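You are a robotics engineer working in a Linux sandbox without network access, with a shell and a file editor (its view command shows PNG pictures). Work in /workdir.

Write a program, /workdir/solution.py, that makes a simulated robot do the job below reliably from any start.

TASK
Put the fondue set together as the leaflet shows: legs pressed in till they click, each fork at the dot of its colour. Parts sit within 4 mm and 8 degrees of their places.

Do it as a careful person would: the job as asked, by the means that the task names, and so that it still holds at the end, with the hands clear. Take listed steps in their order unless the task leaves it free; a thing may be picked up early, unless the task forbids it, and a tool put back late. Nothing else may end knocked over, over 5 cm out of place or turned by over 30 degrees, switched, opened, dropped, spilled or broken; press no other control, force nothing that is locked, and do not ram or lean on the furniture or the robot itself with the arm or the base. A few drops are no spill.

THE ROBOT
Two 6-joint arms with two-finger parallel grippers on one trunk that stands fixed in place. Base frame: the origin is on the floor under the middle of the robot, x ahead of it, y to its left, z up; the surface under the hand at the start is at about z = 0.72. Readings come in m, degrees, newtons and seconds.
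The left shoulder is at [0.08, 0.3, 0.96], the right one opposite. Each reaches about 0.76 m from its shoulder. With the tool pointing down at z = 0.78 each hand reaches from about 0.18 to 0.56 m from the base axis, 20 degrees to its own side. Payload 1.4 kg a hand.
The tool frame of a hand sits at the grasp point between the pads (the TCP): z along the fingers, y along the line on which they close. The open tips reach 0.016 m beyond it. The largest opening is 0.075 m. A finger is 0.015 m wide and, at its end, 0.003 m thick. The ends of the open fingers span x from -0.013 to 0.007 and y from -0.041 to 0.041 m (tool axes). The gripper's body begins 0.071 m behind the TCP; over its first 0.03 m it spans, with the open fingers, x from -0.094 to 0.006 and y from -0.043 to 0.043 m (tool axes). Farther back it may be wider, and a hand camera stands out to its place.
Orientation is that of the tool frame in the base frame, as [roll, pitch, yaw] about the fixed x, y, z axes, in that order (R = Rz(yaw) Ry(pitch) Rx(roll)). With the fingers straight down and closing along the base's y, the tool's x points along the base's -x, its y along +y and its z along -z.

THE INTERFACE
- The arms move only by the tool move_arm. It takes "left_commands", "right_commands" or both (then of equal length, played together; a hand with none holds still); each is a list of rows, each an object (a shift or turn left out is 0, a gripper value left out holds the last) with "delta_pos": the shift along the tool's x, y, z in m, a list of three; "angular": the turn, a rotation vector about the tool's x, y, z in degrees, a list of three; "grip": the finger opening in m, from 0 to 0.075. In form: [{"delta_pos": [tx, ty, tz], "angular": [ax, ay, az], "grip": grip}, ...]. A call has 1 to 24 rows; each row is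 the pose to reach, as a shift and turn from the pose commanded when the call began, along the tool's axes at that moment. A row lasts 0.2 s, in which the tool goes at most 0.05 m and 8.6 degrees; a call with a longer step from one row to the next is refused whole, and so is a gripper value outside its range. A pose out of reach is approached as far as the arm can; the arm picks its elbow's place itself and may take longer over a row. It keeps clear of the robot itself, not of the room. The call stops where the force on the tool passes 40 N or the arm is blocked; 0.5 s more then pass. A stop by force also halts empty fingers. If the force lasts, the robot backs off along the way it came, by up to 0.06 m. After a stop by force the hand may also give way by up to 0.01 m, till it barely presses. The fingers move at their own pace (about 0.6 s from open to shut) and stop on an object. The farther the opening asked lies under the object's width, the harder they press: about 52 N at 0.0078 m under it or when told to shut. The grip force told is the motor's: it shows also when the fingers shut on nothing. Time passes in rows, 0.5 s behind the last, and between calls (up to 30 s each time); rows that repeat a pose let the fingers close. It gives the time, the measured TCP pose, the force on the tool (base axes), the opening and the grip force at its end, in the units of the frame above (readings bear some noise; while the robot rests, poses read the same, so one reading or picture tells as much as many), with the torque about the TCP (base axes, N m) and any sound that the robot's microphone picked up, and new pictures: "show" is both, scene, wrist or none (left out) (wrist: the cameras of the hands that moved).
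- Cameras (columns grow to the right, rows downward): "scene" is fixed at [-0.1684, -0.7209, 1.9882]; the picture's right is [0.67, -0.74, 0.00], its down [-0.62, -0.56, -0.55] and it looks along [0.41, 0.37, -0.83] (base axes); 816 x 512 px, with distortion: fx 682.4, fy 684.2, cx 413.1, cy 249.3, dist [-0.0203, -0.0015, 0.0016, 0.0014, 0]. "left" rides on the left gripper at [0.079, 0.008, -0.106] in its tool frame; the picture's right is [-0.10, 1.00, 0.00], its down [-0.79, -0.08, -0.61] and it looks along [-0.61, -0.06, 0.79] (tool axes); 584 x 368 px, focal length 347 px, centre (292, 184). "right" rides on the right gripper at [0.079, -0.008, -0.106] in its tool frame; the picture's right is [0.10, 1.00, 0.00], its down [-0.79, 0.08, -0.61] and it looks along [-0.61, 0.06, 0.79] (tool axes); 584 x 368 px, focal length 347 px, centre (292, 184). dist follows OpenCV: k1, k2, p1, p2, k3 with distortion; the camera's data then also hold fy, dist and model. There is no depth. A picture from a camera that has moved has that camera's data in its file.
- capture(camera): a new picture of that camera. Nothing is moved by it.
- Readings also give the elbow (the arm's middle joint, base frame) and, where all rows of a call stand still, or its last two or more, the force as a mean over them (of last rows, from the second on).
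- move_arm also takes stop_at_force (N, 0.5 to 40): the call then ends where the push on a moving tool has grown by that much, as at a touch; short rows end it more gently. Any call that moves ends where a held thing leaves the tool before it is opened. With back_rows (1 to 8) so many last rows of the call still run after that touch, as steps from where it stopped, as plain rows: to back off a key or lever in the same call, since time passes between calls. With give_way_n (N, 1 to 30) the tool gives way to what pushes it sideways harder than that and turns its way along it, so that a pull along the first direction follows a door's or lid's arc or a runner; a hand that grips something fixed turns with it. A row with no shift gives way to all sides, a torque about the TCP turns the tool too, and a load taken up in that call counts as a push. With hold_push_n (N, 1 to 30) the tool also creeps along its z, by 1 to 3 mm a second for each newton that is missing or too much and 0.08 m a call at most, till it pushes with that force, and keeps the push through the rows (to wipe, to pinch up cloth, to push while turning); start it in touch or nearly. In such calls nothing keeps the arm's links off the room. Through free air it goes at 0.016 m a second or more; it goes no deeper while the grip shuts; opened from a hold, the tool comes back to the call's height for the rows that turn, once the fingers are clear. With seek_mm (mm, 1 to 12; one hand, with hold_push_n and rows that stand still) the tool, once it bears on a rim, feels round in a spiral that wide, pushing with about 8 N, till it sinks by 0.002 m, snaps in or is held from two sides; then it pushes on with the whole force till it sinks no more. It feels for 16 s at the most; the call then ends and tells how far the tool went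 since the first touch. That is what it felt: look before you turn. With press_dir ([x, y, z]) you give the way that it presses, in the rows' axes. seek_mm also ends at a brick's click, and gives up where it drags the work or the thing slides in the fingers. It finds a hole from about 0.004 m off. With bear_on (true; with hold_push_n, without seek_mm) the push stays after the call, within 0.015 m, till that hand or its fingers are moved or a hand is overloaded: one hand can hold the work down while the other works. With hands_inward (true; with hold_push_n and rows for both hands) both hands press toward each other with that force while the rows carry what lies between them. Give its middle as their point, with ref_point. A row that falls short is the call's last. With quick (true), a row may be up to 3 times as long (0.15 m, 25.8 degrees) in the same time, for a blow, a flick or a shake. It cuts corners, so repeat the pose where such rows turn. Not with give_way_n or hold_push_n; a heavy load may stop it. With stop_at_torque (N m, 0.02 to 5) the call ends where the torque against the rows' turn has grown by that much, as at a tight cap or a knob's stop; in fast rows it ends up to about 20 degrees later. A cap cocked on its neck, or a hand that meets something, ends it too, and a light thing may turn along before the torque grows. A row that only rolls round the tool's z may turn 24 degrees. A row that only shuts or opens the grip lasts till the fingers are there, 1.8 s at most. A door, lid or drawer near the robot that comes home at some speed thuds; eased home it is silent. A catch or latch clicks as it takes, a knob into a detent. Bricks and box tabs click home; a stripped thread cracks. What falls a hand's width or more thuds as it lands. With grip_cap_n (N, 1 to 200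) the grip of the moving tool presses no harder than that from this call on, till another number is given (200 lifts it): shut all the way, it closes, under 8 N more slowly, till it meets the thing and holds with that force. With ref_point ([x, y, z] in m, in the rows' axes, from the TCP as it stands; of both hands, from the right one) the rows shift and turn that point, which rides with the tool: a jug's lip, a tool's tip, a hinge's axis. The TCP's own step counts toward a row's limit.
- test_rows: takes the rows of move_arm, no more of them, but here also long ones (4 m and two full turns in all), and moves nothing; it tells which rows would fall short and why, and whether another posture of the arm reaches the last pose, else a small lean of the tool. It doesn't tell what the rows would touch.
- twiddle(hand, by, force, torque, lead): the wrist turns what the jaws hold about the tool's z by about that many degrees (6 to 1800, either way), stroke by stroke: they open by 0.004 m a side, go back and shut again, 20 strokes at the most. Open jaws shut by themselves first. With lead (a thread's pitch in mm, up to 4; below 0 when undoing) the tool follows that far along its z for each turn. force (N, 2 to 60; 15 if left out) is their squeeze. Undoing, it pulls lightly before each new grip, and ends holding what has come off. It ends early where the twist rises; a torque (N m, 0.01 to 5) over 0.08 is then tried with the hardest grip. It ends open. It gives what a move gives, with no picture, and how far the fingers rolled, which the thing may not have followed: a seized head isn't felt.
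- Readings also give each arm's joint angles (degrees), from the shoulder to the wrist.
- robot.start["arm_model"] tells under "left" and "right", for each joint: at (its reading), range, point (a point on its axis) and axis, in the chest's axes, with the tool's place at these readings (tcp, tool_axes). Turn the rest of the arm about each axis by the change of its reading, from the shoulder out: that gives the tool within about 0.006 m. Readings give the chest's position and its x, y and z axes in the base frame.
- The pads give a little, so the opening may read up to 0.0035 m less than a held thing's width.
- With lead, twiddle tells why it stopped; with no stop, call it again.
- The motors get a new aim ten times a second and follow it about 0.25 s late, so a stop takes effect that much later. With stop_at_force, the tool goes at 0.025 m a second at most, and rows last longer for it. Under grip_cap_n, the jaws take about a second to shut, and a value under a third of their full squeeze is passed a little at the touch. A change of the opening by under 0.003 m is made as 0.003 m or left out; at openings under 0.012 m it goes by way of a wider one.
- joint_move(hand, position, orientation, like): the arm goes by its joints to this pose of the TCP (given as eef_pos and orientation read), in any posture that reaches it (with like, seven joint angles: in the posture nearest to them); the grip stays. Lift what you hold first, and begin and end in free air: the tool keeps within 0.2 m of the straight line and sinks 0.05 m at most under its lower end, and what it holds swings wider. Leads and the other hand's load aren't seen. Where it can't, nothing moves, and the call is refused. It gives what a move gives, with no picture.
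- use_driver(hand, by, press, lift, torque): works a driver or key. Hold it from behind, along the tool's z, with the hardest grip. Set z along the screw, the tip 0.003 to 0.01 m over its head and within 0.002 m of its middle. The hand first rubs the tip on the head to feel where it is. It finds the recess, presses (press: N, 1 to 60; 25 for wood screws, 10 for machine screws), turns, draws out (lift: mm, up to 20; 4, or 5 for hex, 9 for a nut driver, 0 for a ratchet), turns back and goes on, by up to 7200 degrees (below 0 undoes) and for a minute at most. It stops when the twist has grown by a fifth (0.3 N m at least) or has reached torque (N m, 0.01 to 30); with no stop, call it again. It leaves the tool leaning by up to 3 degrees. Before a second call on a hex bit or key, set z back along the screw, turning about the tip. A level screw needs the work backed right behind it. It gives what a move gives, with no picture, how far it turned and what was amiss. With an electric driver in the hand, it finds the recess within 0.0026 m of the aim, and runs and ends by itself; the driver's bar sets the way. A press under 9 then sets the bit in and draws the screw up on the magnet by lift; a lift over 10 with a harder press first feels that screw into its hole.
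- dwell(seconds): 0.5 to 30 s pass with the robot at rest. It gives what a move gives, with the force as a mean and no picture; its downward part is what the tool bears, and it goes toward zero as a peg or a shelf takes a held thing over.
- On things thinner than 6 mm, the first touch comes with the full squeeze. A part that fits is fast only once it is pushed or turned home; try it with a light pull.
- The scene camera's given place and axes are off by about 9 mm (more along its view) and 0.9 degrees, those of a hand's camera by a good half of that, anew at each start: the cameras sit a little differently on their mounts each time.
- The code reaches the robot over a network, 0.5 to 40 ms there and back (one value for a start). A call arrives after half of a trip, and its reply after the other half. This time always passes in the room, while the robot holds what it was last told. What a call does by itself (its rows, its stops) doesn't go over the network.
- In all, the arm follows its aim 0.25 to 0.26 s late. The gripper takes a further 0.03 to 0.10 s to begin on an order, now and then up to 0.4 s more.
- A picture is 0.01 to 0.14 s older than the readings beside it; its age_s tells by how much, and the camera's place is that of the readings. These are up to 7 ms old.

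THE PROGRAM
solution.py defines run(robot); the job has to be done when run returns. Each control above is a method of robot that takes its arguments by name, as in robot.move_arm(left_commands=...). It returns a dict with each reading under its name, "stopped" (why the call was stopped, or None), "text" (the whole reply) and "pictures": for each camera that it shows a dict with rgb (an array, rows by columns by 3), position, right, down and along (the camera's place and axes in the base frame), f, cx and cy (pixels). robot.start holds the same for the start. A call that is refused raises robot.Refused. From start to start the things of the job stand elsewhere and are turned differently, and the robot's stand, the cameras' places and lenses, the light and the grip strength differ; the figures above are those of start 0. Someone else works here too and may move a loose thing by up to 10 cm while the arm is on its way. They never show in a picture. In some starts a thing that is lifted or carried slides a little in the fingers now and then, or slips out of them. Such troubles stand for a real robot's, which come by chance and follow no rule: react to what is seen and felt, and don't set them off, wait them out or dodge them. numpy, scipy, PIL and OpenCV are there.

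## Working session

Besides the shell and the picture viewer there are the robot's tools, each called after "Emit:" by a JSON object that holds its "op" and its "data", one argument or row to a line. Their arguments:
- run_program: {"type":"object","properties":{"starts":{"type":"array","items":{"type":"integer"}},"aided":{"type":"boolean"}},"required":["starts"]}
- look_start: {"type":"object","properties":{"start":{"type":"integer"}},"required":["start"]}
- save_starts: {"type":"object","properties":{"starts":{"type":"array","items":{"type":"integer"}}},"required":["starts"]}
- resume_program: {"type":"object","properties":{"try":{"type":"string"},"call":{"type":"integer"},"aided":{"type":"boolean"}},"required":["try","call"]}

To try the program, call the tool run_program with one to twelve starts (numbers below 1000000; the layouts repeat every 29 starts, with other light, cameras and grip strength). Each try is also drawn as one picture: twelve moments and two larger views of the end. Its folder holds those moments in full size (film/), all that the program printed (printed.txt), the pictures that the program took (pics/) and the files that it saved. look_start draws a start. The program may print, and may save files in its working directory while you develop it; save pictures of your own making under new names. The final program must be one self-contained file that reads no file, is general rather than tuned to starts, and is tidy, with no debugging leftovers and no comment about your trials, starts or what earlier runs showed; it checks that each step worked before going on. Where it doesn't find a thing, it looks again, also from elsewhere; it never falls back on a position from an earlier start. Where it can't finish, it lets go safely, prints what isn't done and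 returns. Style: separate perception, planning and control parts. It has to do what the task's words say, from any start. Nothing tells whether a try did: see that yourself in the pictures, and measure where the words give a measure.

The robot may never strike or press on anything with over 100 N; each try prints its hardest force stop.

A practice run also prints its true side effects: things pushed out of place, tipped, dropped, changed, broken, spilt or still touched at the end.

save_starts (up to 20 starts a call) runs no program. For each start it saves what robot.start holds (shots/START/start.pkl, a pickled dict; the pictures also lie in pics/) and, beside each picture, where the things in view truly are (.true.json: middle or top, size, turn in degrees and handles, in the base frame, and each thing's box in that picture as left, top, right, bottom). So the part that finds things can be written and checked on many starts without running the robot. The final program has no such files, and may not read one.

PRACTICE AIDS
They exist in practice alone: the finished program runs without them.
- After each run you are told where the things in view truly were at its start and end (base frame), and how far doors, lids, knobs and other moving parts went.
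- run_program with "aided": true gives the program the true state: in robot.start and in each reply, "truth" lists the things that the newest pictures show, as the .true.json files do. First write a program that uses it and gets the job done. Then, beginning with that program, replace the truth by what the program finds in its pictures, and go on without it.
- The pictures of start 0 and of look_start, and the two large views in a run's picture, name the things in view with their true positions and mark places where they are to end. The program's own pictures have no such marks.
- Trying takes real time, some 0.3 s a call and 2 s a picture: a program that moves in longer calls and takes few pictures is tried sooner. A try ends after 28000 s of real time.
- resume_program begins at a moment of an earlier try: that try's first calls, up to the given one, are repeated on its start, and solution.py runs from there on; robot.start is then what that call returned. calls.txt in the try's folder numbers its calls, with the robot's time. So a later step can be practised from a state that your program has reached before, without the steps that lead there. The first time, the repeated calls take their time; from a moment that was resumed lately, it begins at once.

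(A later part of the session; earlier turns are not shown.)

```bash
cd /workdir; cat src/d_edges.py src/e_perception.py
```

```text
from a_geometry import *

# =============================================================================
# Perception: fitting shapes to the edges in pictures
# =============================================================================

EDGE_STRENGTH = 0.045     # relative brightness change per pixel at which an edge counts half
SLOPE_UNIT = 1 / 8192
DIRECTIONS = 12


class View(Body):
    """One picture, with the camera's pose and the bodies that may block its sight."""

    def __init__(self, picture, T, screens=(), wood=np.zeros(3)):
        super().__init__(None, T, "camera")
        self.rgb = np.ascontiguousarray(picture["rgb"])
        self.f = picture["f"]
        self.centre = np.array([picture["cx"], picture["cy"]]) - 0.5
        self.size = np.array(self.rgb.shape[1::-1])
        self.screens = list(screens)      # (shape, pose in the camera's frame, margin)
        self.wood = wood                  # the tint that the table has for this camera
        self.kept = {}                    # what has been worked out from the picture, shared with copies

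    def shrunk(self, factor):
        """This view at a lower resolution, in which a rougher guess still meets the edges."""
        if factor not in self.kept:
            rgb = cv2.resize(self.rgb, None, fx=1 / factor, fy=1 / factor, interpolation=cv2.INTER_AREA)
            cx, cy = (self.centre + 0.5) / factor
            self.kept[factor] = View({"rgb": rgb, "f": self.f / factor, "cx": cx, "cy": cy}, self.pose, self.screens)
        self.kept[factor].pose, self.kept[factor].wood = self.pose, self.wood
        return self.kept[factor]

    @property
    def slopes(self):
        """Relative gradients along x and y of the brightness and of two colour contrasts."""
        if "slopes" not in self.kept:
            image = cv2.GaussianBlur(self.rgb.astype(np.float32), (0, 0), 0.7)
            level = cv2.GaussianBlur(image, (0, 0), 3) + 14
            mix = np.array([[1 / 3, 1 / 3, 1 / 3], [0.8, 0, -0.8], [-0.75, 1.5, -0.75]], np.float32)
            self.kept["slopes"] = [cv2.transform(cv2.Sobel(image, -1, *order) / (8 * SLOPE_UNIT * level), mix)
                                   .astype(np.int16) for order in ((1, 0), (0, 1))]
        return self.kept["slopes"]

    @property
    def energy(self):
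        """One map for each edge direction: high near such an edge, about zero in clutter."""
        if "energy" not in self.kept:
            gx, gy = (slope * np.float32(SLOPE_UNIT) for slope in self.slopes)
            xx, xy, yy = (gx * gx).sum(2), (gx * gy).sum(2), (gy * gy).sum(2)
            total = xx + yy + 1e-12
            strength = total / (total + EDGE_STRENGTH ** 2)
            maps = []
            for angle in np.pi * np.arange(DIRECTIONS) / DIRECTIONS:
                c, s = np.float32(np.cos(angle)), np.float32(np.sin(angle))
                part = ((c * c * xx + 2 * c * s * xy + s * s * yy) / total) ** 2
                maps.append(cv2.GaussianBlur(part * part * strength, (0, 0), 1.3))
            maps = np.array(maps)
            self.kept["energy"] = np.pad(np.round(120 * (maps - maps.mean(0))).astype(np.int8), ((0, 0), (1, 1), (1, 1)))
        return self.kept["energy"]

    def project(self, points):
        """Pixels and depths of points in the world."""
        p = (np.asarray(points) - self.pose[:3, 3]) @ self.pose[:3, :3]
        depth = np.maximum(p[..., 2], 1e-3)
        return self.centre + self.f * p[..., :2] / depth[..., None], depth

    def inside(self, pixels, border=3):
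        return np.all((pixels > border) & (pixels < self.size - 1 - border), axis=-1)

    def sees(self, points, bodies=()):
        """Which world points are in the picture, and hidden neither by a hand nor by the bodies."""
        pixels, depth = self.project(points)
        seen = self.inside(pixels) & (depth > 0.02)
        blockers = [(Body(shape, self.pose @ T), margin) for shape, T, margin in self.screens]
        rays = unit(points - self.place)
        for body, margin in blockers + [(body, -0.3 * MM) for body in bodies]:
            middle, radius = body.middle - self.place, body.shape.radius + 2 * MM
            near = seen & (rays @ middle > (np.sqrt(middle @ middle - radius ** 2) if norm(middle) > radius else -np.inf))
            if near.any():
                back = inverse(body.pose)
                seen[near] = ~body.shape.hides(apply(back, self.place), apply(back, points[near]), margin)
        return seen

    def tints(self, points):
        """How much redder than blue, greener than purple and brighter than the table these points look."""
        columns, rows = np.clip(np.round(self.project(points)[0]).astype(int), 0, self.size - 1).T
        red, green, blue = np.log(self.rgb[rows, columns].T + 4.0)
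        return np.c_[red - blue, green - (red + blue) / 2, (red + green + blue) / 3] - self.wood


def sample(image, pixels):
    return cv2.remap(image, pixels.astype(np.float32), None, cv2.INTER_LINEAR, borderMode=cv2.BORDER_REPLICATE)


class Trace:
    """The edge points of one body that one view should show."""

    def __init__(self, view, body, others=(), keep=None):
        self.view, self.body = view, body
        points, tangents, spacing = body.shape.outline(apply(inverse(body.pose), view.pose[:3, 3]))
        seen = np.ones(len(points), bool) if keep is None else keep(points)
        seen[seen] = view.sees(apply(body.pose, points[seen]), [body, *(b for b in others if b is not body)])
        self.points, self.tangents, self.spacing = points[seen], tangents[seen], spacing[seen]
        pixels, _, share = self.project()
        cells = np.unique((pixels // 4) @ (1, 1000), return_inverse=True)[1]
        self.spacing = self.spacing / np.maximum(np.bincount(cells, share)[cells] / 1.9, 1)     # edges that coincide count once

    def __len__(self):
        return len(self.points)

    def project(self):
        """Pixels, normals in the picture, and each point's share of the edge (1 for 3 pixels)."""
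        world = apply(self.body.pose, self.points)
        pixels = self.view.project(world)[0]
        along = self.view.project(world + self.tangents @ self.body.pose[:3, :3].T * 1e-4)[0] - pixels
        share = np.minimum(norm(along, axis=1) * self.spacing / 3e-4, 1.5)
        along = unit(along)
        return pixels, np.c_[-along[:, 1], along[:, 0]], share * self.view.inside(pixels)

    def match(self, reach):
        """For each point: how far off along its normal an edge lies, and how well that is supported."""
        pixels, normals, share = self.project()
        stride = 0.5 if reach < 2.5 else 1.0
        steps = np.arange(-np.ceil(2.5 * reach + 1), np.ceil(2.5 * reach + 1) + 0.1, stride)
        line = pixels[:, None] + steps[:, None] * normals[:, None]
        across, change = np.c_[normals[:, 1], -normals[:, 0]][:, None], 0
        gx, gy = self.view.slopes
        for k in (-1.2, 0, 1.2):
            at = line + k * across
            change = change + sample(gx, at) * normals[:, None, :1] + sample(gy, at) * normals[:, None, 1:]
        size = norm(change, axis=2) * (SLOPE_UNIT / 3)
        before, here, after = size[:, :-2], size[:, 1:-1], size[:, 2:]
        bend = np.minimum(before - 2 * here + after, -1e-9)
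        offsets = steps[1:-1] + stride * np.clip(0.5 * (before - after) / bend, -1, 1)
        strength = (here > before) * (here >= after) * here ** 2 / (here ** 2 + EDGE_STRENGTH ** 2)
        belief = strength * np.exp(-0.5 * (offsets / reach) ** 2)
        odds = belief ** 2
        offset = (odds * offsets).sum(1) / (odds.sum(1) + 1e-12)
        return offset, belief.max(1), normals, share

    def support(self, reach=1.0):
        """The length of edge that is found and that is expected, across each of six directions."""
        if not len(self):
            return np.zeros((2, 6))
        _, belief, normals, share = self.match(reach)
        across = share[:, None] * (normals @ heading(np.arange(0, 180, 30.0))[:, :2].T) ** 2
        return np.array([belief @ across, across.sum(0)])

    def scan(self, shifts, most=120):
        """The edge energy that the body would collect after each of these shifts in the world."""
        _, normals, share = self.project()
        pick = slice(None, None, max(1, len(self) // most))
        bins = np.round(np.arctan2(normals[pick, 1], normals[pick, 0]) / np.pi * DIRECTIONS).astype(int) % DIRECTIONS
        view = self.view
        points = ((apply(self.body.pose, self.points[pick]) - view.pose[:3, 3]) @ view.pose[:3, :3]).astype(np.float32)
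        x, y, z = (points[:, k] + (shifts @ view.pose[:3, k]).astype(np.float32)[:, None] for k in range(3))
        scale = np.float32(view.f) / np.maximum(z, np.float32(0.01))
        u, v = (np.clip(w * scale + np.float32(c + 1.5), 0, n + 1).astype(np.int32)
                for w, c, n in zip((x, y), view.centre, view.size))
        return view.energy[bins, v, u] @ share[pick].astype(np.float32) * (share.sum() / (120 * share[pick].sum() + 1e-9))

    def equations(self, reach):
        """Weighted offsets and how they change with a step of the body and of the camera."""
        offset, belief, normals, share = self.match(reach)
        view, world = self.view, apply(self.body.pose, self.points)
        p = (world - view.pose[:3, 3]) @ view.pose[:3, :3]
        local = np.c_[normals, -(normals * p[:, :2]).sum(1) / p[:, 2]] * (view.f / p[:, 2:])
        g = local @ view.pose[:3, :3].T
        weight = np.sqrt(share * belief) / (0.6 + 0.7 * reach)
        of_body = np.c_[g, np.cross(world - self.body.pose[:3, 3], g)]
        of_camera = -np.c_[g, np.cross(world - view.pose[:3, 3], g)]
        return offset * weight, of_body * weight[:, None], of_camera * weight[:, None]


def spread(shift, angle):
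    """Weights of a prior that allows this shift (mm) and turn (degrees), each one number or three."""
    return np.diag(1 / np.r_[np.broadcast_to(shift, 3) * MM, np.radians(np.broadcast_to(angle, 3))])


def fit(pairs, priors, others=(), reaches=(4, 2.5, 1.5, 1, 1)):
    """Moves the bodies and cameras that have a prior till the edges of (view, body) pairs match.

    priors maps each of them to (expected pose, weights). Returns each one's covariance.
    """
    slot = {body: slice(6 * i, 6 * i + 6) for i, body in enumerate(priors)}
    for n, reach in enumerate(reaches):
        if n in (0, len(reaches) // 2):
            traces = [t for t in (Trace(*pair[:2], others, *pair[2:]) for pair in pairs) if len(t)]
        for _ in range(2):
            H, b = np.zeros((6 * len(slot),) * 2), np.zeros(6 * len(slot))
            for body, (expected, weights) in priors.items():
                H[slot[body], slot[body]] += weights.T @ weights
                b[slot[body]] += weights.T @ weights @ step_between(body.pose, expected)
            for trace in traces:
                offset, *slopes = trace.equations(reach)
                parts = [(slot[k], J) for k, J in zip((trace.body, trace.view), slopes) if k in slot]
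                for i, J in parts:
                    b[i] += J.T @ offset
                    for j, K in parts:
                        H[i, j] += J.T @ K
            step = np.linalg.solve(H, b)
            for body, i in slot.items():
                body.pose = nudged(body.pose, step[i])
    covariance = np.linalg.inv(H)
    return {body: covariance[i, i] for body, i in slot.items()}
from c_models import *
from d_edges import *

# =============================================================================
# Perception: finding the camera's seat, the base and the parts
# =============================================================================

LIKELY, SURE = 0.5, 0.6      # shares of a body's edges that have to show


def find_mount(side, picture, gap):
    """Where a hand's camera truly sits, from the outline of the fingers in its picture."""
    view, hand = View(picture, np.eye(4)), Body(finger_outline(gap), inverse(CAMERA_MOUNT[side]))
    expected, shifts = hand.pose, lattice(0.013, (0.0012, 0.001, 0.0012), hand.pose[:3, :3])
    hand.pose = shifted(hand.pose, shifts[Trace(view, hand).scan(shifts).argmax()])
    fit([(view, hand)], {hand: (expected, spread(5, 0.35))}, reaches=(2, 1.5, 1, 1))
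    return inverse(hand.pose)


def support(views, body, others=()):
    """The share of a body's edges that the views show, in their weakest direction, and the edges' length."""
    found, length = np.array([Trace(view, body, others).support() for view in views]).transpose(1, 0, 2)
    mean = found.sum() / (length.sum() + 1e-9)
    weakest = ((found + 5 * mean) / (length + 5)).min(1)
    return float(weakest @ length.sum(1) / (length.sum() + 1e-9)), float(length.sum() / 3)


def orient(view, bodies, reach, others=()):
    """Finds the camera's pose, within a reach, from bodies that stand still. Returns its covariance, or None."""
    expected, others = view.pose, [*bodies, *others]
    bodies = [body for body in bodies if view.inside(view.project(body.skin[::5])[0]).any()]
    step, swing = (0.002, round(reach / 0.014) * 2) if reach > 0.01 else (0.001, 0)
    rolls, shifts = range(-swing, swing + 1, 2), lattice((reach, reach, min(reach, 0.012)), (step, step, 3 * step), expected[:3, :3])
    best = -np.inf, expected
    for roll in rolls:
        view.pose = expected @ pose(rot_z(roll))
        traces = [trace for trace in (Trace(view.shrunk(2), body, others) for body in bodies) if len(trace) > 10]
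        if traces:
            scores = sum(trace.scan(shifts) for trace in traces) * (1 - 0.15 * (norm(shifts, axis=1) / shifts.max()) ** 2)
            best = max(best, (scores.max(), shifted(view.pose, -shifts[scores.argmax()])), key=lambda b: b[0])
    view.pose = best[1]
    covariance = fit([(view, body) for body in bodies], {view: (expected, spread(reach / 3 / MM, reach / 0.01))},
                     others, (5, 4, 3, 2, 1.5, 1) if reach > 0.01 else (3, 2, 1.5, 1))
    shares, lengths = np.reshape([support([view], body, others) for body in bodies], (-1, 2)).T
    if lengths.sum() > 60 and shares @ lengths > 0.45 * lengths.sum():
        return covariance[view]
    view.pose = expected
    return None


def track(views, part, others, reach, angle, poses=()):
    """Fits a part that lies within a reach and an angle of its last pose, or near one of some others.

    Returns the share of its edges that show; None if the views could hardly show any.
    """
    expected = part.pose
    if sum(Trace(view, part, others).project()[2].sum() for view in views) < 20:
        return None
    part.pose = likeliest([view.shrunk(2) for view in views], part, [expected, *poses],
                          lattice(reach, np.maximum(np.divide(reach, 7), MM)), others)
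    fit([(view, part) for view in views], {part: (part.pose, spread(0.5 * np.divide(reach, MM), angle))}, others, (3, 2, 1.5, 1))
    if len(part.kind.turns) == len(ROUND):
        part.pose = pose(align(expected[:3, 2], part.pose[:3, 2]) @ expected[:3, :3], part.place)
    return support(views, part, others)[0]


def guesses(views, shape, centre, reach, yaws, count):
    """The likeliest places of a large upright body near a point, from shrunk views."""
    small, shifts, found = [view.shrunk(3) for view in views], lattice((0.04, 0.04, 0), 0.005), []
    for tile, yaw in product(lattice((*reach, 0), 0.08), yaws):
        body = Body(shape, pose(rot_z(yaw), centre + tile))
        traces = [trace for trace in (Trace(view, body) for view in small) if len(trace) > 20]
        if traces:
            scores = sum(trace.scan(shifts, 200) for trace in traces)
            found.append((scores.max(), shifted(body.pose, shifts[scores.argmax()])))
    best = []
    for _, T in sorted(found, key=lambda f: -f[0]):
        if len(best) < count and all(distance > 0.03 or angle > 12 for distance, angle in (apart(T, B) for B in best)):
            best.append(T)
    return best


def find_base(view):
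    """The base, as one picture of a camera that is not yet calibrated shows it, or None."""
    expected, best = view.pose, (0, None)
    for T in guesses([view], BASE, np.array([0.43, -0.06, MAT]), (0.09, 0.17), range(0, 360, 6), 5):
        base = Body(BASE, T, "base")
        if orient(view, [base], 0.04) is not None:
            share, length = support([view], base)
            T = expected @ inverse(view.pose) @ T
            if share > 0.62 and length > 250 and share * length > best[0]:
                best = share * length, Body(BASE, pose(rot_z(yaw_of(T)), (*T[:2, 3], MAT)), "base")
        view.pose = expected
    return best[1]


def table_tint(views, base):
    """The tint of the bare table round the base."""
    points = lattice((0.25, 0.42, 0), 0.012) + (0.52, base.place[1], MAT)
    tints = np.vstack([view.shrunk(2).tints(points[view.sees(points, [base])]) for view in views])
    return np.median(tints[tints[:, 2] > np.median(tints[:, 2]) - 0.7], axis=0)


def colours(tints):
    """Which of these tints count as each colour."""
    warm, green, light = tints.T
    return {"blue": warm < -0.8, "grey": (warm > -0.8) & (warm < -0.27), "black": light < -0.8,
            "green": (green > 0.07 + 0.25 * np.maximum(warm, 0)) & (warm < 0.65),
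            "brass": (warm > 0.35) & (green > 0.12), "orange": (warm > 0.2) & (green < 0.01)}


def has_its_colours(views, part, others):
    inner = part.middle + 0.93 * (part.skin - part.middle)
    tints = np.vstack([view.tints(inner[view.sees(inner, others)]) for view in views])
    found = colours(tints)
    return len(tints) > 20 and all(found[name].mean() >= share for name, share in part.kind.colours.items())


def best_views(views, body, others, count):
    """The views that show the most of a body, the nearer ones counting more."""
    points = body.skin[::max(1, len(body.shape.skin) // 25)]
    worth = np.array([view.sees(points, others).mean() ** 2 / norm(view.place - body.middle) for view in views])
    return [views[k] for k in np.argsort(-worth)[:count] if worth[k] > 0.15 * worth.max()]


def fit_loosely(views, body, prior, others):
    """Fits a body to views whose poses are each a little off. Returns its support, and the views as moved."""
    views = [copy(view) for view in views]
    fit([(view, body) for view in views],
        {body: (body.pose, prior), **{view: (view.pose, spread(1.5, 0.25)) for view in views}}, others)
    share, length = support(views, body, others)
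    return share * min(1.0, length / 60), views


def likeliest(views, body, poses, shifts, others):
    """The best of these poses of a body, each after the best of the shifts."""
    best = -np.inf, body.pose
    for T in poses:
        traces = [trace for trace in (Trace(view, body.at(T), others) for view in views) if len(trace) > 5]
        if traces:
            scores = sum(trace.scan(shifts, 60) for trace in traces) / np.sqrt(sum(t.project()[2].sum() for t in traces) + 20)
            if scores.max() > best[0]:
                best = scores.max(), shifted(T, shifts[scores.argmax()])
    return best[1]


def find_fixture(views, scene, shape, T, reach, swing):
    """The pose of a large upright body that stands within this reach and swing of a pose, or None."""
    body, others, best = Body(shape, T), scene.things(), (0.4, None)
    views = best_views(views, body, others, 8)
    for body.pose in guesses(views, shape, body.place, reach, yaw_of(T) + np.arange(-swing, swing + 1, 3), 3):
        share = fit_loosely(best_views(views, body, others, 6), body, spread(5, (0.3, 0.3, 3)), others)[0]
        best = max(best, (share, pose(rot_z(yaw_of(body.pose)), (*body.place[:2], T[2, 3]))), key=lambda b: b[0])
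    return best[1]


def find_fixtures(views, scene):
    """Adds to the scene the rack with its forks, the holders with their legs and the leaflet, if the views show them."""
    rack = find_fixture(views, scene, FULL_RACK, pose(p=(0.39, -0.54, MAT)), (0.09, 0.09), 9)
    holders = None if rack is None else find_fixture(views, scene, FULL_HOLDERS, rack @ pose(p=HOLDERS_AT), (0, 0), 3)
    if holders is not None:
        scene.rack = Body(RACK_SHAPE, rack, "rack")
        scene.holders = [Body(HOLDER, holders @ T, "holder") for T in HOLDERS_IN_ROW]
        scene.parts += [Part(KINDS["fork"], rack @ T, -FORK_TIP * MM) for T in FORKS_IN_RACK]
        scene.parts += [Part(KINDS["leg"], holder.pose, HOLDER.bounds[1, 2]) for holder in scene.holders]
        leaflet = find_fixture(views, scene, LEAFLET, rack @ pose(p=(0.32, 0.16, TABLE - MAT)), (0.09, 0.09), 18)
        scene.leaflet = None if leaflet is None else Body(LEAFLET, leaflet, "leaflet")


class ColourMap:
    """For each cell of the table, the share of the views that see each colour at a height above it."""

    CELL = 0.005

    def __init__(self, views, scene, height):
        xs, ys = np.arange(0.13, 0.86, self.CELL), np.arange(-0.74, 0.46, self.CELL)
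        self.cells = np.stack(np.meshgrid(xs, ys, [0.0], indexing="ij"), -1)[:, :, 0]
        points = self.cells.reshape(-1, 3)
        points[:, 2] = scene.ground(points)
        on_board, points, total = points[:, 2] > MAT + MM, points + UP * height, np.zeros(len(points))
        free = TABLE_TOP.distance(apply(inverse(scene.rack.pose), points)) < 0.008
        if scene.leaflet:
            free &= LEAFLET.distance(apply(inverse(scene.leaflet.pose), points)) > 0.01
        shares = {name: np.zeros(len(points)) for name in colours(np.zeros((0, 3)))}
        for view in views:
            seen = free & view.sees(points, scene.things())
            weight = (0.3 / norm(points[seen] - view.place, axis=1)) ** 2
            total[seen] += weight
            for name, found in colours(view.shrunk(2).tints(points[seen])).items():
                shares[name][seen] += weight * found
        shares["orange"][on_board] = 0
        self.shares = {name: (share / (total + 0.1)).reshape(len(xs), -1) for name, share in shares.items()}
        self.known = (total / (total + 0.1)).reshape(len(xs), -1)

    def spots(self, kind, attitudes):
        """Places where a patch of a kind's size and colours stands out, the clearest first."""
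        share = sum(self.shares[name] for name in kind.colours)
        half = int(kind.shape.radius / self.CELL) + 4
        under = lattice((half * self.CELL, half * self.CELL, 0), self.CELL) - UP * 0.3
        scores = np.zeros_like(share)
        for R in attitudes:
            back = inverse(pose(R, -R @ kind.shape.bounds.mean(0)))
            patch = kind.shape.hides(apply(back, UP * 50), apply(back, under)).reshape(2 * half + 1, -1).astype(np.float32)
            around = cv2.dilate(patch, np.ones((7, 7))) - cv2.dilate(patch, np.ones((3, 3)))
            inside, outside, known = (cv2.filter2D(image, -1, mask / mask.sum())
                                      for image, mask in ((share, patch), (share, around), (self.known, around)))
            scores = np.maximum(scores, inside - outside / (known + 0.02))
        peaks = (scores >= cv2.dilate(scores, np.ones((half | 1, half | 1)))) & (scores > 0.09)
        return self.cells[peaks][np.argsort(-scores[peaks])]


def attitudes(kind, fallen):
    """Groups of the ways in which a part may stand, or lie once it has fallen over."""
    if fallen:
        return [[rot_z(yaw) @ rot_y(90) for yaw in range(0, 360, 15)], [rot_y(180)]]
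    if len(kind.turns) < len(ROUND):
        return [list(rot_z(np.arange(0, 360 / len(kind.turns), 10)))]
    return [[np.eye(3)], [turn(heading(yaw) * tilt) for tilt in (14, 27) for yaw in range(0, 360, 60)]]


def recognise(views, scene, kind, spot, ways):
    """The support for a part of this kind at a spot, lying in one of these ways, and that part."""
    poses = []
    for R in ways:
        points = (kind.shape.skin - kind.shape.bounds.mean(0)) @ R.T
        poses.append(pose(R, spot - R @ kind.shape.bounds.mean(0) - UP * points[:, 2].min()))
    part, others = Part(kind, poses[0]), scene.things()
    chosen, reach = best_views(views, part, others, 5), 0.013 + 0.17 * kind.shape.radius
    if not chosen:
        return 0.0, part
    part.pose = likeliest([view.shrunk(2) for view in chosen[:4]], part, poses,
                          lattice((reach, reach, 0.005), (0.003, 0.003, 0.005)), others)
    share, moved = fit_loosely(chosen, part, spread(5, 12), others)
    if kind.name == "pot" and share > 0.4:
        part.pose = likeliest([view.shrunk(2) for view in best_views(views, part, others, 10)], Body(HANDLE, part.pose),
                              part.pose @ pose(rot_z(np.arange(0, 360, 4))), lattice(0, 1), others)
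        share, moved = fit_loosely(chosen, part, spread(5, 12), others)
    hover = (part.skin[:, 2] - scene.ground(part.skin)).min()
    clash = min(body.shape.distance(apply(inverse(body.pose), part.skin)).min() for body in others)
    if share < LIKELY or abs(hover) > 0.012 or clash < -0.006 or not has_its_colours(moved, part, others):
        return 0.0, part
    sight = unit(np.mean([unit(part.middle - view.place) for view in chosen], axis=0))
    part.pose = shifted(part.pose, sight * hover / max(-sight[2], 0.5))
    return share, part


def find_parts(views, scene, fallen=False):
    """Adds to the scene the missing parts that the views show."""
    maps = {}
    for name in ("pot", "guard", "ring", "cover", "tin", "cup", "burner", "snuffer", "leg", "fork"):
        kind = KINDS[name]
        if kind not in scene.missing() or (name in ("leg", "fork") and not fallen):
            continue
        groups, wanted, found = attitudes(kind, fallen), kind.count - len(scene.named(name)), []
        height = 0.04 if name == "pot" else 0.012
        maps[height] = maps.get(height) or ColourMap(views, scene, height)
        spots = [spot for spot in maps[height].spots(kind, groups[0])
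                 if all(norm((spot - part.middle)[:2]) > 0.02 and
                        part.shape.distance(apply(inverse(part.pose), [spot + UP * 0.012]))[0] > 0.01 for part in scene.parts)]
        for spot in spots[:wanted + 7]:
            best = 0.0, None
            for ways in groups:
                if sum(share > SURE for share, _ in found) < wanted and best[0] < SURE:
                    best = max(best, recognise(views, scene, kind, spot, ways), key=lambda b: b[0])
            if best[0] > LIKELY and all(norm(best[1].middle - rival.middle) > 0.02 for _, rival in found):
                found.append(best)
        scene.parts += [part for _, part in sorted(found, key=lambda f: -f[0])[:wanted]]


def tint_of(view, points, others):
    """The colour that a view shows at these points, as one tint, or None."""
    seen = view.sees(points, others)
    return np.median(view.tints(points[seen]), axis=0) if seen.sum() >= 4 else None


def cap_tint(view, fork, others):
    toward = unit(apply(inverse(fork.pose), view.place) * (1, 1, 0))
    points = [rot_z(angle) @ toward * 7 + UP * z for angle in (-30, -10, 10, 30) for z in (70, 73, 76, 79)]
    return tint_of(view, apply(fork.pose, np.array(points) * MM), others)


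def dot_tint(view, base, dot, others):
    return tint_of(view, apply(on_base(base, dot, RAIL + 0.5), lattice((0.002, 0.002, 0), MM)), others)


def match_colours(caps, dots):
    """For each dot, the number of the cap that has its colour."""
    caps, dots = (np.subtract(tints, np.mean(tints, axis=0)) * (1, 1.5, 0.6) for tints in (caps, dots))
    return linear_sum_assignment(((dots[:, None] - caps) ** 2).sum(2))[1]
```

```bash
cd /workdir; cat src/f_planning.py src/g_control.py
```

```text
from c_models import *

# =============================================================================
# Planning: grips, paths and viewpoints that are in reach and touch nothing
# =============================================================================

SLACK = 2.5               # degrees that every joint keeps from its ends
FAR = 0.03                # clearances beyond this count as equal


def with_radius(points):
    return np.c_[points, np.zeros(len(points))]


class Room:
    """What an arm has to keep clear of."""

    def __init__(self, bodies, floor=TABLE):
        self.bodies, self.floor = [*bodies, TRUNK], floor
        self.backs = [inverse(body.pose) for body in self.bodies]
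        corners = np.array([apply(body.pose, list(product(*body.shape.bounds.T))) for body in self.bodies])
        self.low, self.high = corners.min(1) - FAR, corners.max(1) + FAR

    def gaps(self, balls):
        """How far each ball (x, y, z, radius) is from everything."""
        points, radii = balls[..., :3].reshape(-1, 3), balls[..., 3].ravel()
        gaps = np.minimum(points[:, 2] - radii - self.floor, FAR)
        low, high = points - radii[:, None], points + radii[:, None]
        for k in np.flatnonzero(((self.low < high.max(0)) & (self.high > low.min(0))).all(1)):
            near = np.flatnonzero(((self.low[k] < high) & (self.high[k] > low)).all(1))
            if len(near):
                found = self.bodies[k].shape.distance(apply(self.backs[k], points[near])) - radii[near]
                gaps[near] = np.minimum(gaps[near], found)
        return gaps.reshape(balls.shape[:-1])

    def clearance(self, side, tools, gap, load=None):
        """The least gap of hand, arm and load (points in the tool's frame) at each pose of the tool."""
        local = hand_balls(gap)
        if load is not None:
            local = np.vstack([local, with_radius(load)])
        hand = np.concatenate([apply(tools, local[:, :3]), np.tile(local[:, 3:], (len(tools), 1, 1))], -1)
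        return self.gaps(np.concatenate([hand, arm_balls(side, solve(side, tools)[0])], 1)).min(1)


def posture_cost(q, slack):
    """How much a posture is disliked: near the joints' ends or the full stretch, or with a twisted wrist."""
    return 1.5 * np.exp(-slack / 7) + 0.3 * ((q[..., 4] - 90) / 40) ** 2 + 0.3 * (q[..., 5] / 80) ** 2


def crowding(clearance, wanted):
    return 2 * max(0.0, 1 - clearance / wanted) ** 2


@dataclass
class Stop:
    """A hand at a part, taking it or leaving it."""
    cost: float
    tool: np.ndarray      # the tool's pose with the part at rest
    gap: float            # the opening with which the fingers pass the part
    away: np.ndarray      # the shift of the empty hand to where it is clear of the part
    lift: np.ndarray      # the shift of the full hand to where the part is free


class Station:
    """Finds how one hand can best work at a part that rests at a pose, for each of its grips."""

    def __init__(self, arm, kind, rest, bodies, stuck=0.0, opening=(0.02, 0.011), grips=None):
        self.arm, self.kind, self.rest, self.stuck, self.opening = arm, kind, rest, stuck, opening
        self.grips = grips or kind.grips
        self.room, self.crowded = Room(bodies), Room([*bodies, Body(kind.shape, rest)])
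        self.tools = (rest @ pose(rot_z(kind.turns))) @ np.array([grip.tool for grip in self.grips])[:, None]
        centre = pose(attitude(bearing(rest[:3, 3] - SHOULDER[arm.side]), 30), rest[:3, 3])
        error = step_between(centre, arm.reading_for(centre))
        read = pose(turn(np.degrees(error[3:])) @ self.tools[..., :3, :3], self.tools[..., :3, 3] + error[:3])
        q, slack = solve(arm.side, read)
        self.costs = np.where(slack > SLACK - 2, posture_cost(q, np.maximum(slack, 0)), np.inf)
        self.bounds = self.costs.min(1)
        self.found = {}

    def best(self, index):
        """The cheapest Stop with this grip, or None."""
        if index not in self.found:
            best = None
            for k in np.argsort(self.costs[index]):
                if self.costs[index, k] >= (best.cost if best else np.inf):
                    break
                stop = self.check(self.grips[index], self.tools[index, k], self.costs[index, k])
                if stop and (not best or stop.cost < best.cost):
                    best = stop
            self.found[index] = best
        return self.found[index]

    def check(self, grip, tool, cost):
        side = self.arm.side
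        gaps = [min(grip.width + extra, OPEN) for extra in self.opening]
        if self.room.clearance(side, tool[None], gaps[-1])[0] < MM or not self.arm.reaches(tool):
            return None
        inward = -heading(bearing(tool[:3, 3] - SHOULDER[side]))
        load = apply(inverse(grip.tool), self.kind.shape.skin)
        if self.stuck:
            lifts = [self.rest[:3, 2] * (self.stuck + 0.008)]
        else:
            lifts = [UP * 0.025 + inward * back for back in (0, 0.015, -0.02, 0.035)]
        lift, lift_cost = self.way_out(tool, lifts, lambda tools: min(
            self.room.clearance(side, tools, grip.width).min(), 2 * self.room.gaps(with_radius(apply(tools[-1], load))).min()))
        if lift is None:
            return None
        top = apply(self.rest, self.kind.shape.skin)[:, 2].max() - tool[2, 3] + 0.028
        ways = [unit(way) for way in (UP * 0.4 - tool[:3, 2], UP, -tool[:3, 2], UP + inward)]
        aways = [way * min(top / max(way[2], 0.1), 0.055 if way[2] < 0.95 else top) for way in ways]
        best = None
        for n, gap in enumerate(gaps):
            away, away_cost = self.way_out(tool, aways, lambda tools: min(
                self.room.clearance(side, tools, gap).min(), 3 * self.crowded.clearance(side, tools, gap).min()))
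            if away is not None and (not best or cost + lift_cost + away_cost + 0.3 * n < best.cost):
                best = Stop(cost + lift_cost + away_cost + 0.3 * n, tool, gap, away, lift)
                if away_cost < 0.3:
                    break
        return best

    def way_out(self, tool, shifts, clearance_of):
        """The best of these shifts of the tool, and its cost."""
        best = None, np.inf
        for n, shift in enumerate(shifts):
            if 0.15 * n < best[1] and self.arm.reaches(shifted(tool, shift)):
                clearance = clearance_of(shifted(tool, np.linspace(0, 1, 3 + int(norm(shift) / 0.02))[:, None] * shift))
                if clearance > MM and 0.15 * n + crowding(clearance, 0.006) < best[1]:
                    best = shift, 0.15 * n + crowding(clearance, 0.006)
        return best


@dataclass
class Transfer:
    """One hand takes a part and sets it down elsewhere."""
    cost: float
    side: str
    grip: Grip
    take: Stop
    leave: Stop
    rest: np.ndarray      # where the part is to come to rest


def best_transfer(sources, targets, limit=np.inf):
    """The cheapest Transfer under the limit between Stations, which are given for each hand."""
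    options = sorted((source.grips[k].cost + source.bounds[k] + target.bounds[k], n, k)
                     for n, (source, target) in enumerate(zip(sources, targets))
                     for k in range(len(source.bounds)))
    best = None
    for bound, n, k in options:
        if bound >= (best.cost if best else limit):
            break
        take = sources[n].best(k)
        leave = take and targets[n].best(k)
        if leave:
            grip = sources[n].grips[k]
            cost = grip.cost + take.cost + leave.cost
            if cost < (best.cost if best else limit):
                best = Transfer(cost, sources[n].arm.side, grip, take, leave, targets[n].rest)
    return best


def seat_station(arm, seat, bodies, grips=None):
    return Station(arm, seat.kind, seat.pose, bodies, seat.clear, (0.014, 0.008), grips)


def next_transfer(arms, scene, seats):
    """The part for the first of these seats, chosen so that the others can follow, and its Transfer or None."""
    parts = [seats[0].wants] if seats[0].wants else [part for part in scene.named(seats[0].kind.name) if not part.seat]
    seats = seats[:len(parts)]
    sources = [[Station(arm, part.kind, part.pose, scene.obstacles(part), part.stuck) for arm in arms] for part in parts]
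    transfers = []
    for n, seat in enumerate(seats):
        bodies = scene.obstacles(*parts) + [Body(seat.kind.shape, earlier.pose) for earlier in seats[:n]]
        targets = [seat_station(arm, seat, bodies) for arm in arms]
        transfers.append([best_transfer(source, targets) for source in sources])
    k = linear_sum_assignment([[transfer.cost if transfer else 99 for transfer in row] for row in transfers])[1][0]
    return parts[k], transfers[0][k]


def detours(side, start, goal):
    """Joint angles through which a way from one pose to another might lead."""
    poses = []
    middle = forward(side, (solve(side, start)[0] + solve(side, goal)[0]) / 2)[0]
    for T in (start, goal, middle):
        inward = -heading(bearing(T[:3, 3] - SHOULDER[side]))
        poses += [shifted(T, UP * up + inward * back) for up in (0.025, 0.06, 0.11, 0.17) for back in (0, 0.04, 0.11)]
        poses += [shifted(T, UP * up - inward * 0.05) for up in (0.04, 0.11, 0.17)]
        poses += [shifted(T, -T[:3, 2] * back) for back in (0.04, 0.09)]
        poses += [pose(attitude(bearing(-inward), 30), SHOULDER[side] - inward * out + UP * 0.07) for out in (0.33, 0.45)]
    q, slack = solve(side, np.array(poses))
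    return q[slack > SLACK]


def route(arm, goal, room, gap, load=None, cruise=0.81):
    """The joint angles at the corners of a clear way to a pose of the tool, or None.

    Away from its ends the way keeps the tool above the cruising height.
    """
    side, ends = arm.side, np.array([arm.reading, arm.reading_for(goal)])
    q = np.vstack([solve(side, ends)[0], detours(side, *ends)])
    nodes = forward(side, q)[0]
    errors = np.array([step_between(T, arm.truth_for(T)) for T in nodes])
    at_ends = room.clearance(side, np.array([arm.tool, goal]), gap, load)
    own = Room([], -np.inf)
    own_at_ends = min(own.clearance(side, ends, gap).min() - MM, 0.004)
    lengths = norm(nodes[:, None, :3, 3] - nodes[:, :3, 3], axis=2) + 0.0015 * np.abs(q[:, None] - q).max(2)

    def is_clear(a, b, margin):
        share = np.linspace(0, 1, 3 + int(lengths[a, b] / 0.018))[:, None]
        read = forward(side, q[a] + (q[b] - q[a]) * share)[0]
        error = errors[a] + (errors[b] - errors[a]) * share
        tools = pose(Rotation.from_rotvec(error[:, 3:]).as_matrix() @ read[:, :3, :3], read[:, :3, 3] + error[:, :3])
        offsets = read[:, None, :3, 3] - ends[:, :3, 3]
        lowest = ends[:, 2, 3] + errors[:2, 2] + 0.6 * norm(offsets[..., :2], axis=2) - 0.008
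        needed = np.minimum(at_ends * 0.7, at_ends - MM) + 0.2 * norm(offsets, axis=2) * margin / 0.02
        return ((tools[:, 2, 3] >= np.minimum(lowest.min(1), cruise)).all()
                and (room.clearance(side, tools, gap, load) >= np.minimum(needed.min(1), margin)).all()
                and (own.clearance(side, read, gap) >= own_at_ends).all())

    for margin in (0.02, 0.011, 0.005):
        costs, passed = lengths + 0.05, set()
        for _ in range(250):
            before = dijkstra(costs, indices=1, return_predecessors=True)[1]
            if before[0] < 0:
                break
            way = [0]
            while way[-1] != 1:
                way.append(before[way[-1]])
            for a, b in zip(way, way[1:]):
                if (a, b) not in passed and not is_clear(a, b, margin):
                    costs[a, b] = costs[b, a] = 0
                    break
                passed.add((a, b))
            else:
                return q[way]
    return None


SIGHT = unit(np.array([-0.42, 0, 0.907]))     # the middle of what the fingers leave free, in the tool's axes


def viewpoints(arm, points, room, distance, direction, screens=()):
    """Poses from which the hand's camera sees most of some points, about from this distance and in this direction."""
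    side, target = arm.side, points.mean(0)
    out = bearing(target - SHOULDER[side])
    swing, tilt, far = np.array(list(product(range(-70, 71, 10), range(-30, 71, 10), (0.85, 1, 1.2, 1.45, 1.8)))).T
    R = attitude(out + swing, tilt)
    cameras = target - R @ SIGHT * (distance * far)[:, None]
    tools = pose(R, cameras - R @ arm.mount[:3, 3])
    q, slack = solve(side, tools)
    costs = posture_cost(q, np.maximum(slack, 0)) + 12 * np.log(far) ** 2 + 12 * (1 - R @ SIGHT @ unit(direction))
    found = []
    for k in np.argsort(costs):
        if len(found) >= 3 and costs[k] > sorted(found)[2][0]:
            break
        if slack[k] > SLACK + 3 and room.clearance(side, tools[k:k + 1], arm.gap)[0] > 0.02 and arm.reaches(tools[k]):
            hidden = np.zeros(len(points), bool)
            for body in screens:
                back = inverse(body.pose)
                hidden |= body.shape.hides(apply(back, cameras[k]), apply(back, points))
            if not hidden.all():
                found.append((costs[k] + 8 * hidden.mean(), k))
    return [tools[k] for _, k in sorted(found)[:3]]


def looking(azimuth, slant):
    """The direction of a look that slants from straight down toward the azimuth."""
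    return heading(azimuth) * np.sin(np.radians(slant)) - UP * np.cos(np.radians(slant))
from f_planning import *

# =============================================================================
# Control: moving the arms by what their readings tell
# =============================================================================


class Trouble(Exception):
    """A step went wrong; the job looks at how things stand and tries again."""


class Link:
    """The robot and the last thing that it told."""

    def __init__(self, robot):
        self.robot, self.reply = robot, robot.start


class Arm:
    """One arm. Its methods take true poses of the tool and turn them into commands."""

    BACKLASH = np.array([0.04, 0.16, 0.08, 0.22, 0.25, 0.25])     # degrees by which friction holds each joint back

    def __init__(self, link, side):
        self.link, self.side = link, side
        self.calibration = Calibration(side)
        self.bias = np.zeros(6)           # what the last picture showed the calibration to be off by here
        self.command = self.reading
        self.aim = self.joints            # where the command holds the joints, but for the scatter of each move
        self.drag = np.zeros(6)           # how far friction now holds them back
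        self.own = Room([], -np.inf)
        self.wood = np.zeros(3)           # the tint that the table has for this hand's camera
        self.claims = []                  # poses to which the tool is about to go, for the other arm to leave free
        self.part = self.held = None      # what the fingers hold, and its pose in the tool's frame

    def told(self, name):
        return self.link.reply[f"{self.side}_{name}"]

    @property
    def reading(self):
        return pose(Rotation.from_euler("xyz", self.told("orientation"), degrees=True).as_matrix(), self.told("eef_pos"))

    @property
    def joints(self):
        return solve(self.side, self.reading)[0]

    @property
    def tool(self):
        return self.truth_for(self.reading)

    @property
    def gap(self):
        return self.told("finger_gap")

    @property
    def force(self):
        return np.array(self.told("force"))

    @property
    def mount(self):
        return self.calibration.mount

    def body(self, margin=0.0):
        return arm_body(self.side, self.reading, self.tool, self.gap, margin)

    def space(self):
        """The bodies that the other arm has to keep clear of."""
        return [self.body(0.015), *(arm_body(self.side, self.reading_for(T), T, self.gap, 0.01) for T in self.claims)]

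    def truth_for(self, reading):
        return nudged(self.calibration.truth(reading), self.bias)

    def reading_for(self, tool):
        return self.calibration.reading(nudged(tool, -self.bias))

    def reaches(self, tool):
        reading = self.reading_for(tool)
        return solve(self.side, reading)[1] > SLACK and (
            reading[0, 3] > 0.33 or self.own.clearance(self.side, reading[None], 0.05)[0] > 0.002)

    def hold(self, part):
        """Notes that a part, or none, rides with the tool from now on."""
        self.part, self.held = part, part and inverse(self.tool) @ part.pose

    def set_bias(self, bias, carry=True):
        self.bias = bias
        if self.part and carry:
            self.part.pose = self.tool @ self.held

    def play(self, commands, grip=None, **options):
        """Sends commanded poses, one a row. Returns why the arm stopped short, or None."""
        stopped = None
        for q in np.diff(solve(self.side, np.array([self.command, *commands]))[0], axis=0):
            drag = np.clip(self.drag + q, -self.BACKLASH, self.BACKLASH)
            self.aim, self.drag = self.aim + q - drag + self.drag, drag
        for first in range(0, len(commands), 24):
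            steps = inverse(self.command) @ np.array(commands[first:first + 24])
            rows = [{"delta_pos": step[:3, 3].tolist(), "angular": turn_of(step[:3, :3]).tolist()} for step in steps]
            if grip is not None:
                rows = [dict(row, grip=float(np.clip(grip, 0, OPEN))) for row in rows]
            reply = self.link.reply = self.link.robot.move_arm(**{f"{self.side}_commands": rows}, **options)
            stopped = reply["stopped"] or ("out of reach" if "out of reach" in reply["text"] else None)
            self.command = self.reading if stopped else pose(commands[first:first + 24][-1][:3, :3], self.reading[:3, 3])
            if stopped:
                break
        surprise = apart(forward(self.side, self.aim)[0], self.reading)[0]
        self.aim += (self.joints - self.aim) * (1.0 if stopped or options else np.clip(surprise / 0.004, 0.35, 1))
        self.set_bias(self.bias)
        return stopped

    def slide(self, tool, pace=0.012, onward=None, **options):
        """Moves straight to a pose nearby, so many metres a row, allowing for the joints' friction.

        With onward, the friction is then taken up for a move in that direction, which will so keep its line.
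        """
        q = solve(self.side, self.reading_for(tool))[0]
        free = solve(self.side, self.command)[0] - self.drag + q - self.aim
        goal = forward(self.side, free + np.where(np.abs(q - self.aim) > 0.04, self.BACKLASH * np.sign(q - self.aim), self.drag))[0]
        shares = eased(max(apart(self.command, goal)[0] / pace, np.abs(q - self.aim).max() / 3))
        commands = [between(self.command, goal, share) for share in shares]
        if onward is not None:
            ahead = solve(self.side, self.reading_for(shifted(tool, onward * 0.006)))[0] - q
            commands += [goal, forward(self.side, free + np.clip(ahead, -self.BACKLASH, self.BACKLASH))[0]]
        return self.play(commands, **options)

    def settle(self, tool, tolerance, levers=np.zeros((1, 3)), tries=3, onward=None):
        """Corrects the command till some points that ride with the tool are where this pose puts them."""
        force = self.force
        for n in range(tries):
            miss = norm((apply(tool, levers) - apply(self.tool, levers)) * (1, 1, 0.4), axis=1).max()
            if miss < tolerance and (n or onward is None) or norm(self.force - force) > 11 or self.slide(tool, onward=onward):
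                return

    def follow(self, tool, stretch=0.03, **options):
        """Moves straight to a pose, getting back on the line after each stretch."""
        start = self.tool
        count = 1 + int(apart(start, tool)[0] / stretch)
        for n in range(count):
            stopped = self.slide(between(start, tool, (n + 1) / count), **options)
            if stopped:
                raise Trouble(f"the {self.side} hand was stopped: {stopped}")

    def press(self, force, rows, wiggle=0.0):
        """Creeps down till the tool pushes with this force; with a wiggle, it circles that wide meanwhile."""
        share = np.arange(1, rows + 1) / rows
        radii = wiggle * np.minimum(0.35 + 0.8 * share, 6 * (1 - share))
        return self.play([shifted(self.command, heading(55 * n) * radius) for n, radius in enumerate(radii)],
                         hold_push_n=force, press_dir=(-UP @ self.tool[:3, :3]).tolist())

    def travel(self, corners, pace=0.035):
        """Moves by the joints through these corners."""
        for a, b in zip(corners, corners[1:]):
            path = forward(self.side, np.linspace(a, b, 25))[0]
            rows = max(max(distance / pace, angle / (pace * 190)) for distance, angle in map(apart, path, path[1:])) * 24
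            shares = eased(max(rows, np.abs(b - a).max() / 8))[:, None]
            start = solve(self.side, self.command)[0]
            stopped = self.play(list(forward(self.side, start + (b - start) * shares)[0]))
            if stopped:
                raise Trouble(f"the {self.side} arm stopped on its way: {stopped}")

    def grip(self, gap, **options):
        return self.play([self.command], gap, **options)


def eased(rows):
    """Shares of a way, one a row, for a move that takes so many rows at full speed and starts and ends gently."""
    count = int(np.ceil(rows + (2.0 if rows > 1 else 0.0 if rows > 0 else 1.0)))
    speeds = np.minimum(np.minimum(np.arange(count), np.arange(count)[::-1]) + 1, 3)
    return np.cumsum(speeds) / speeds.sum()
```

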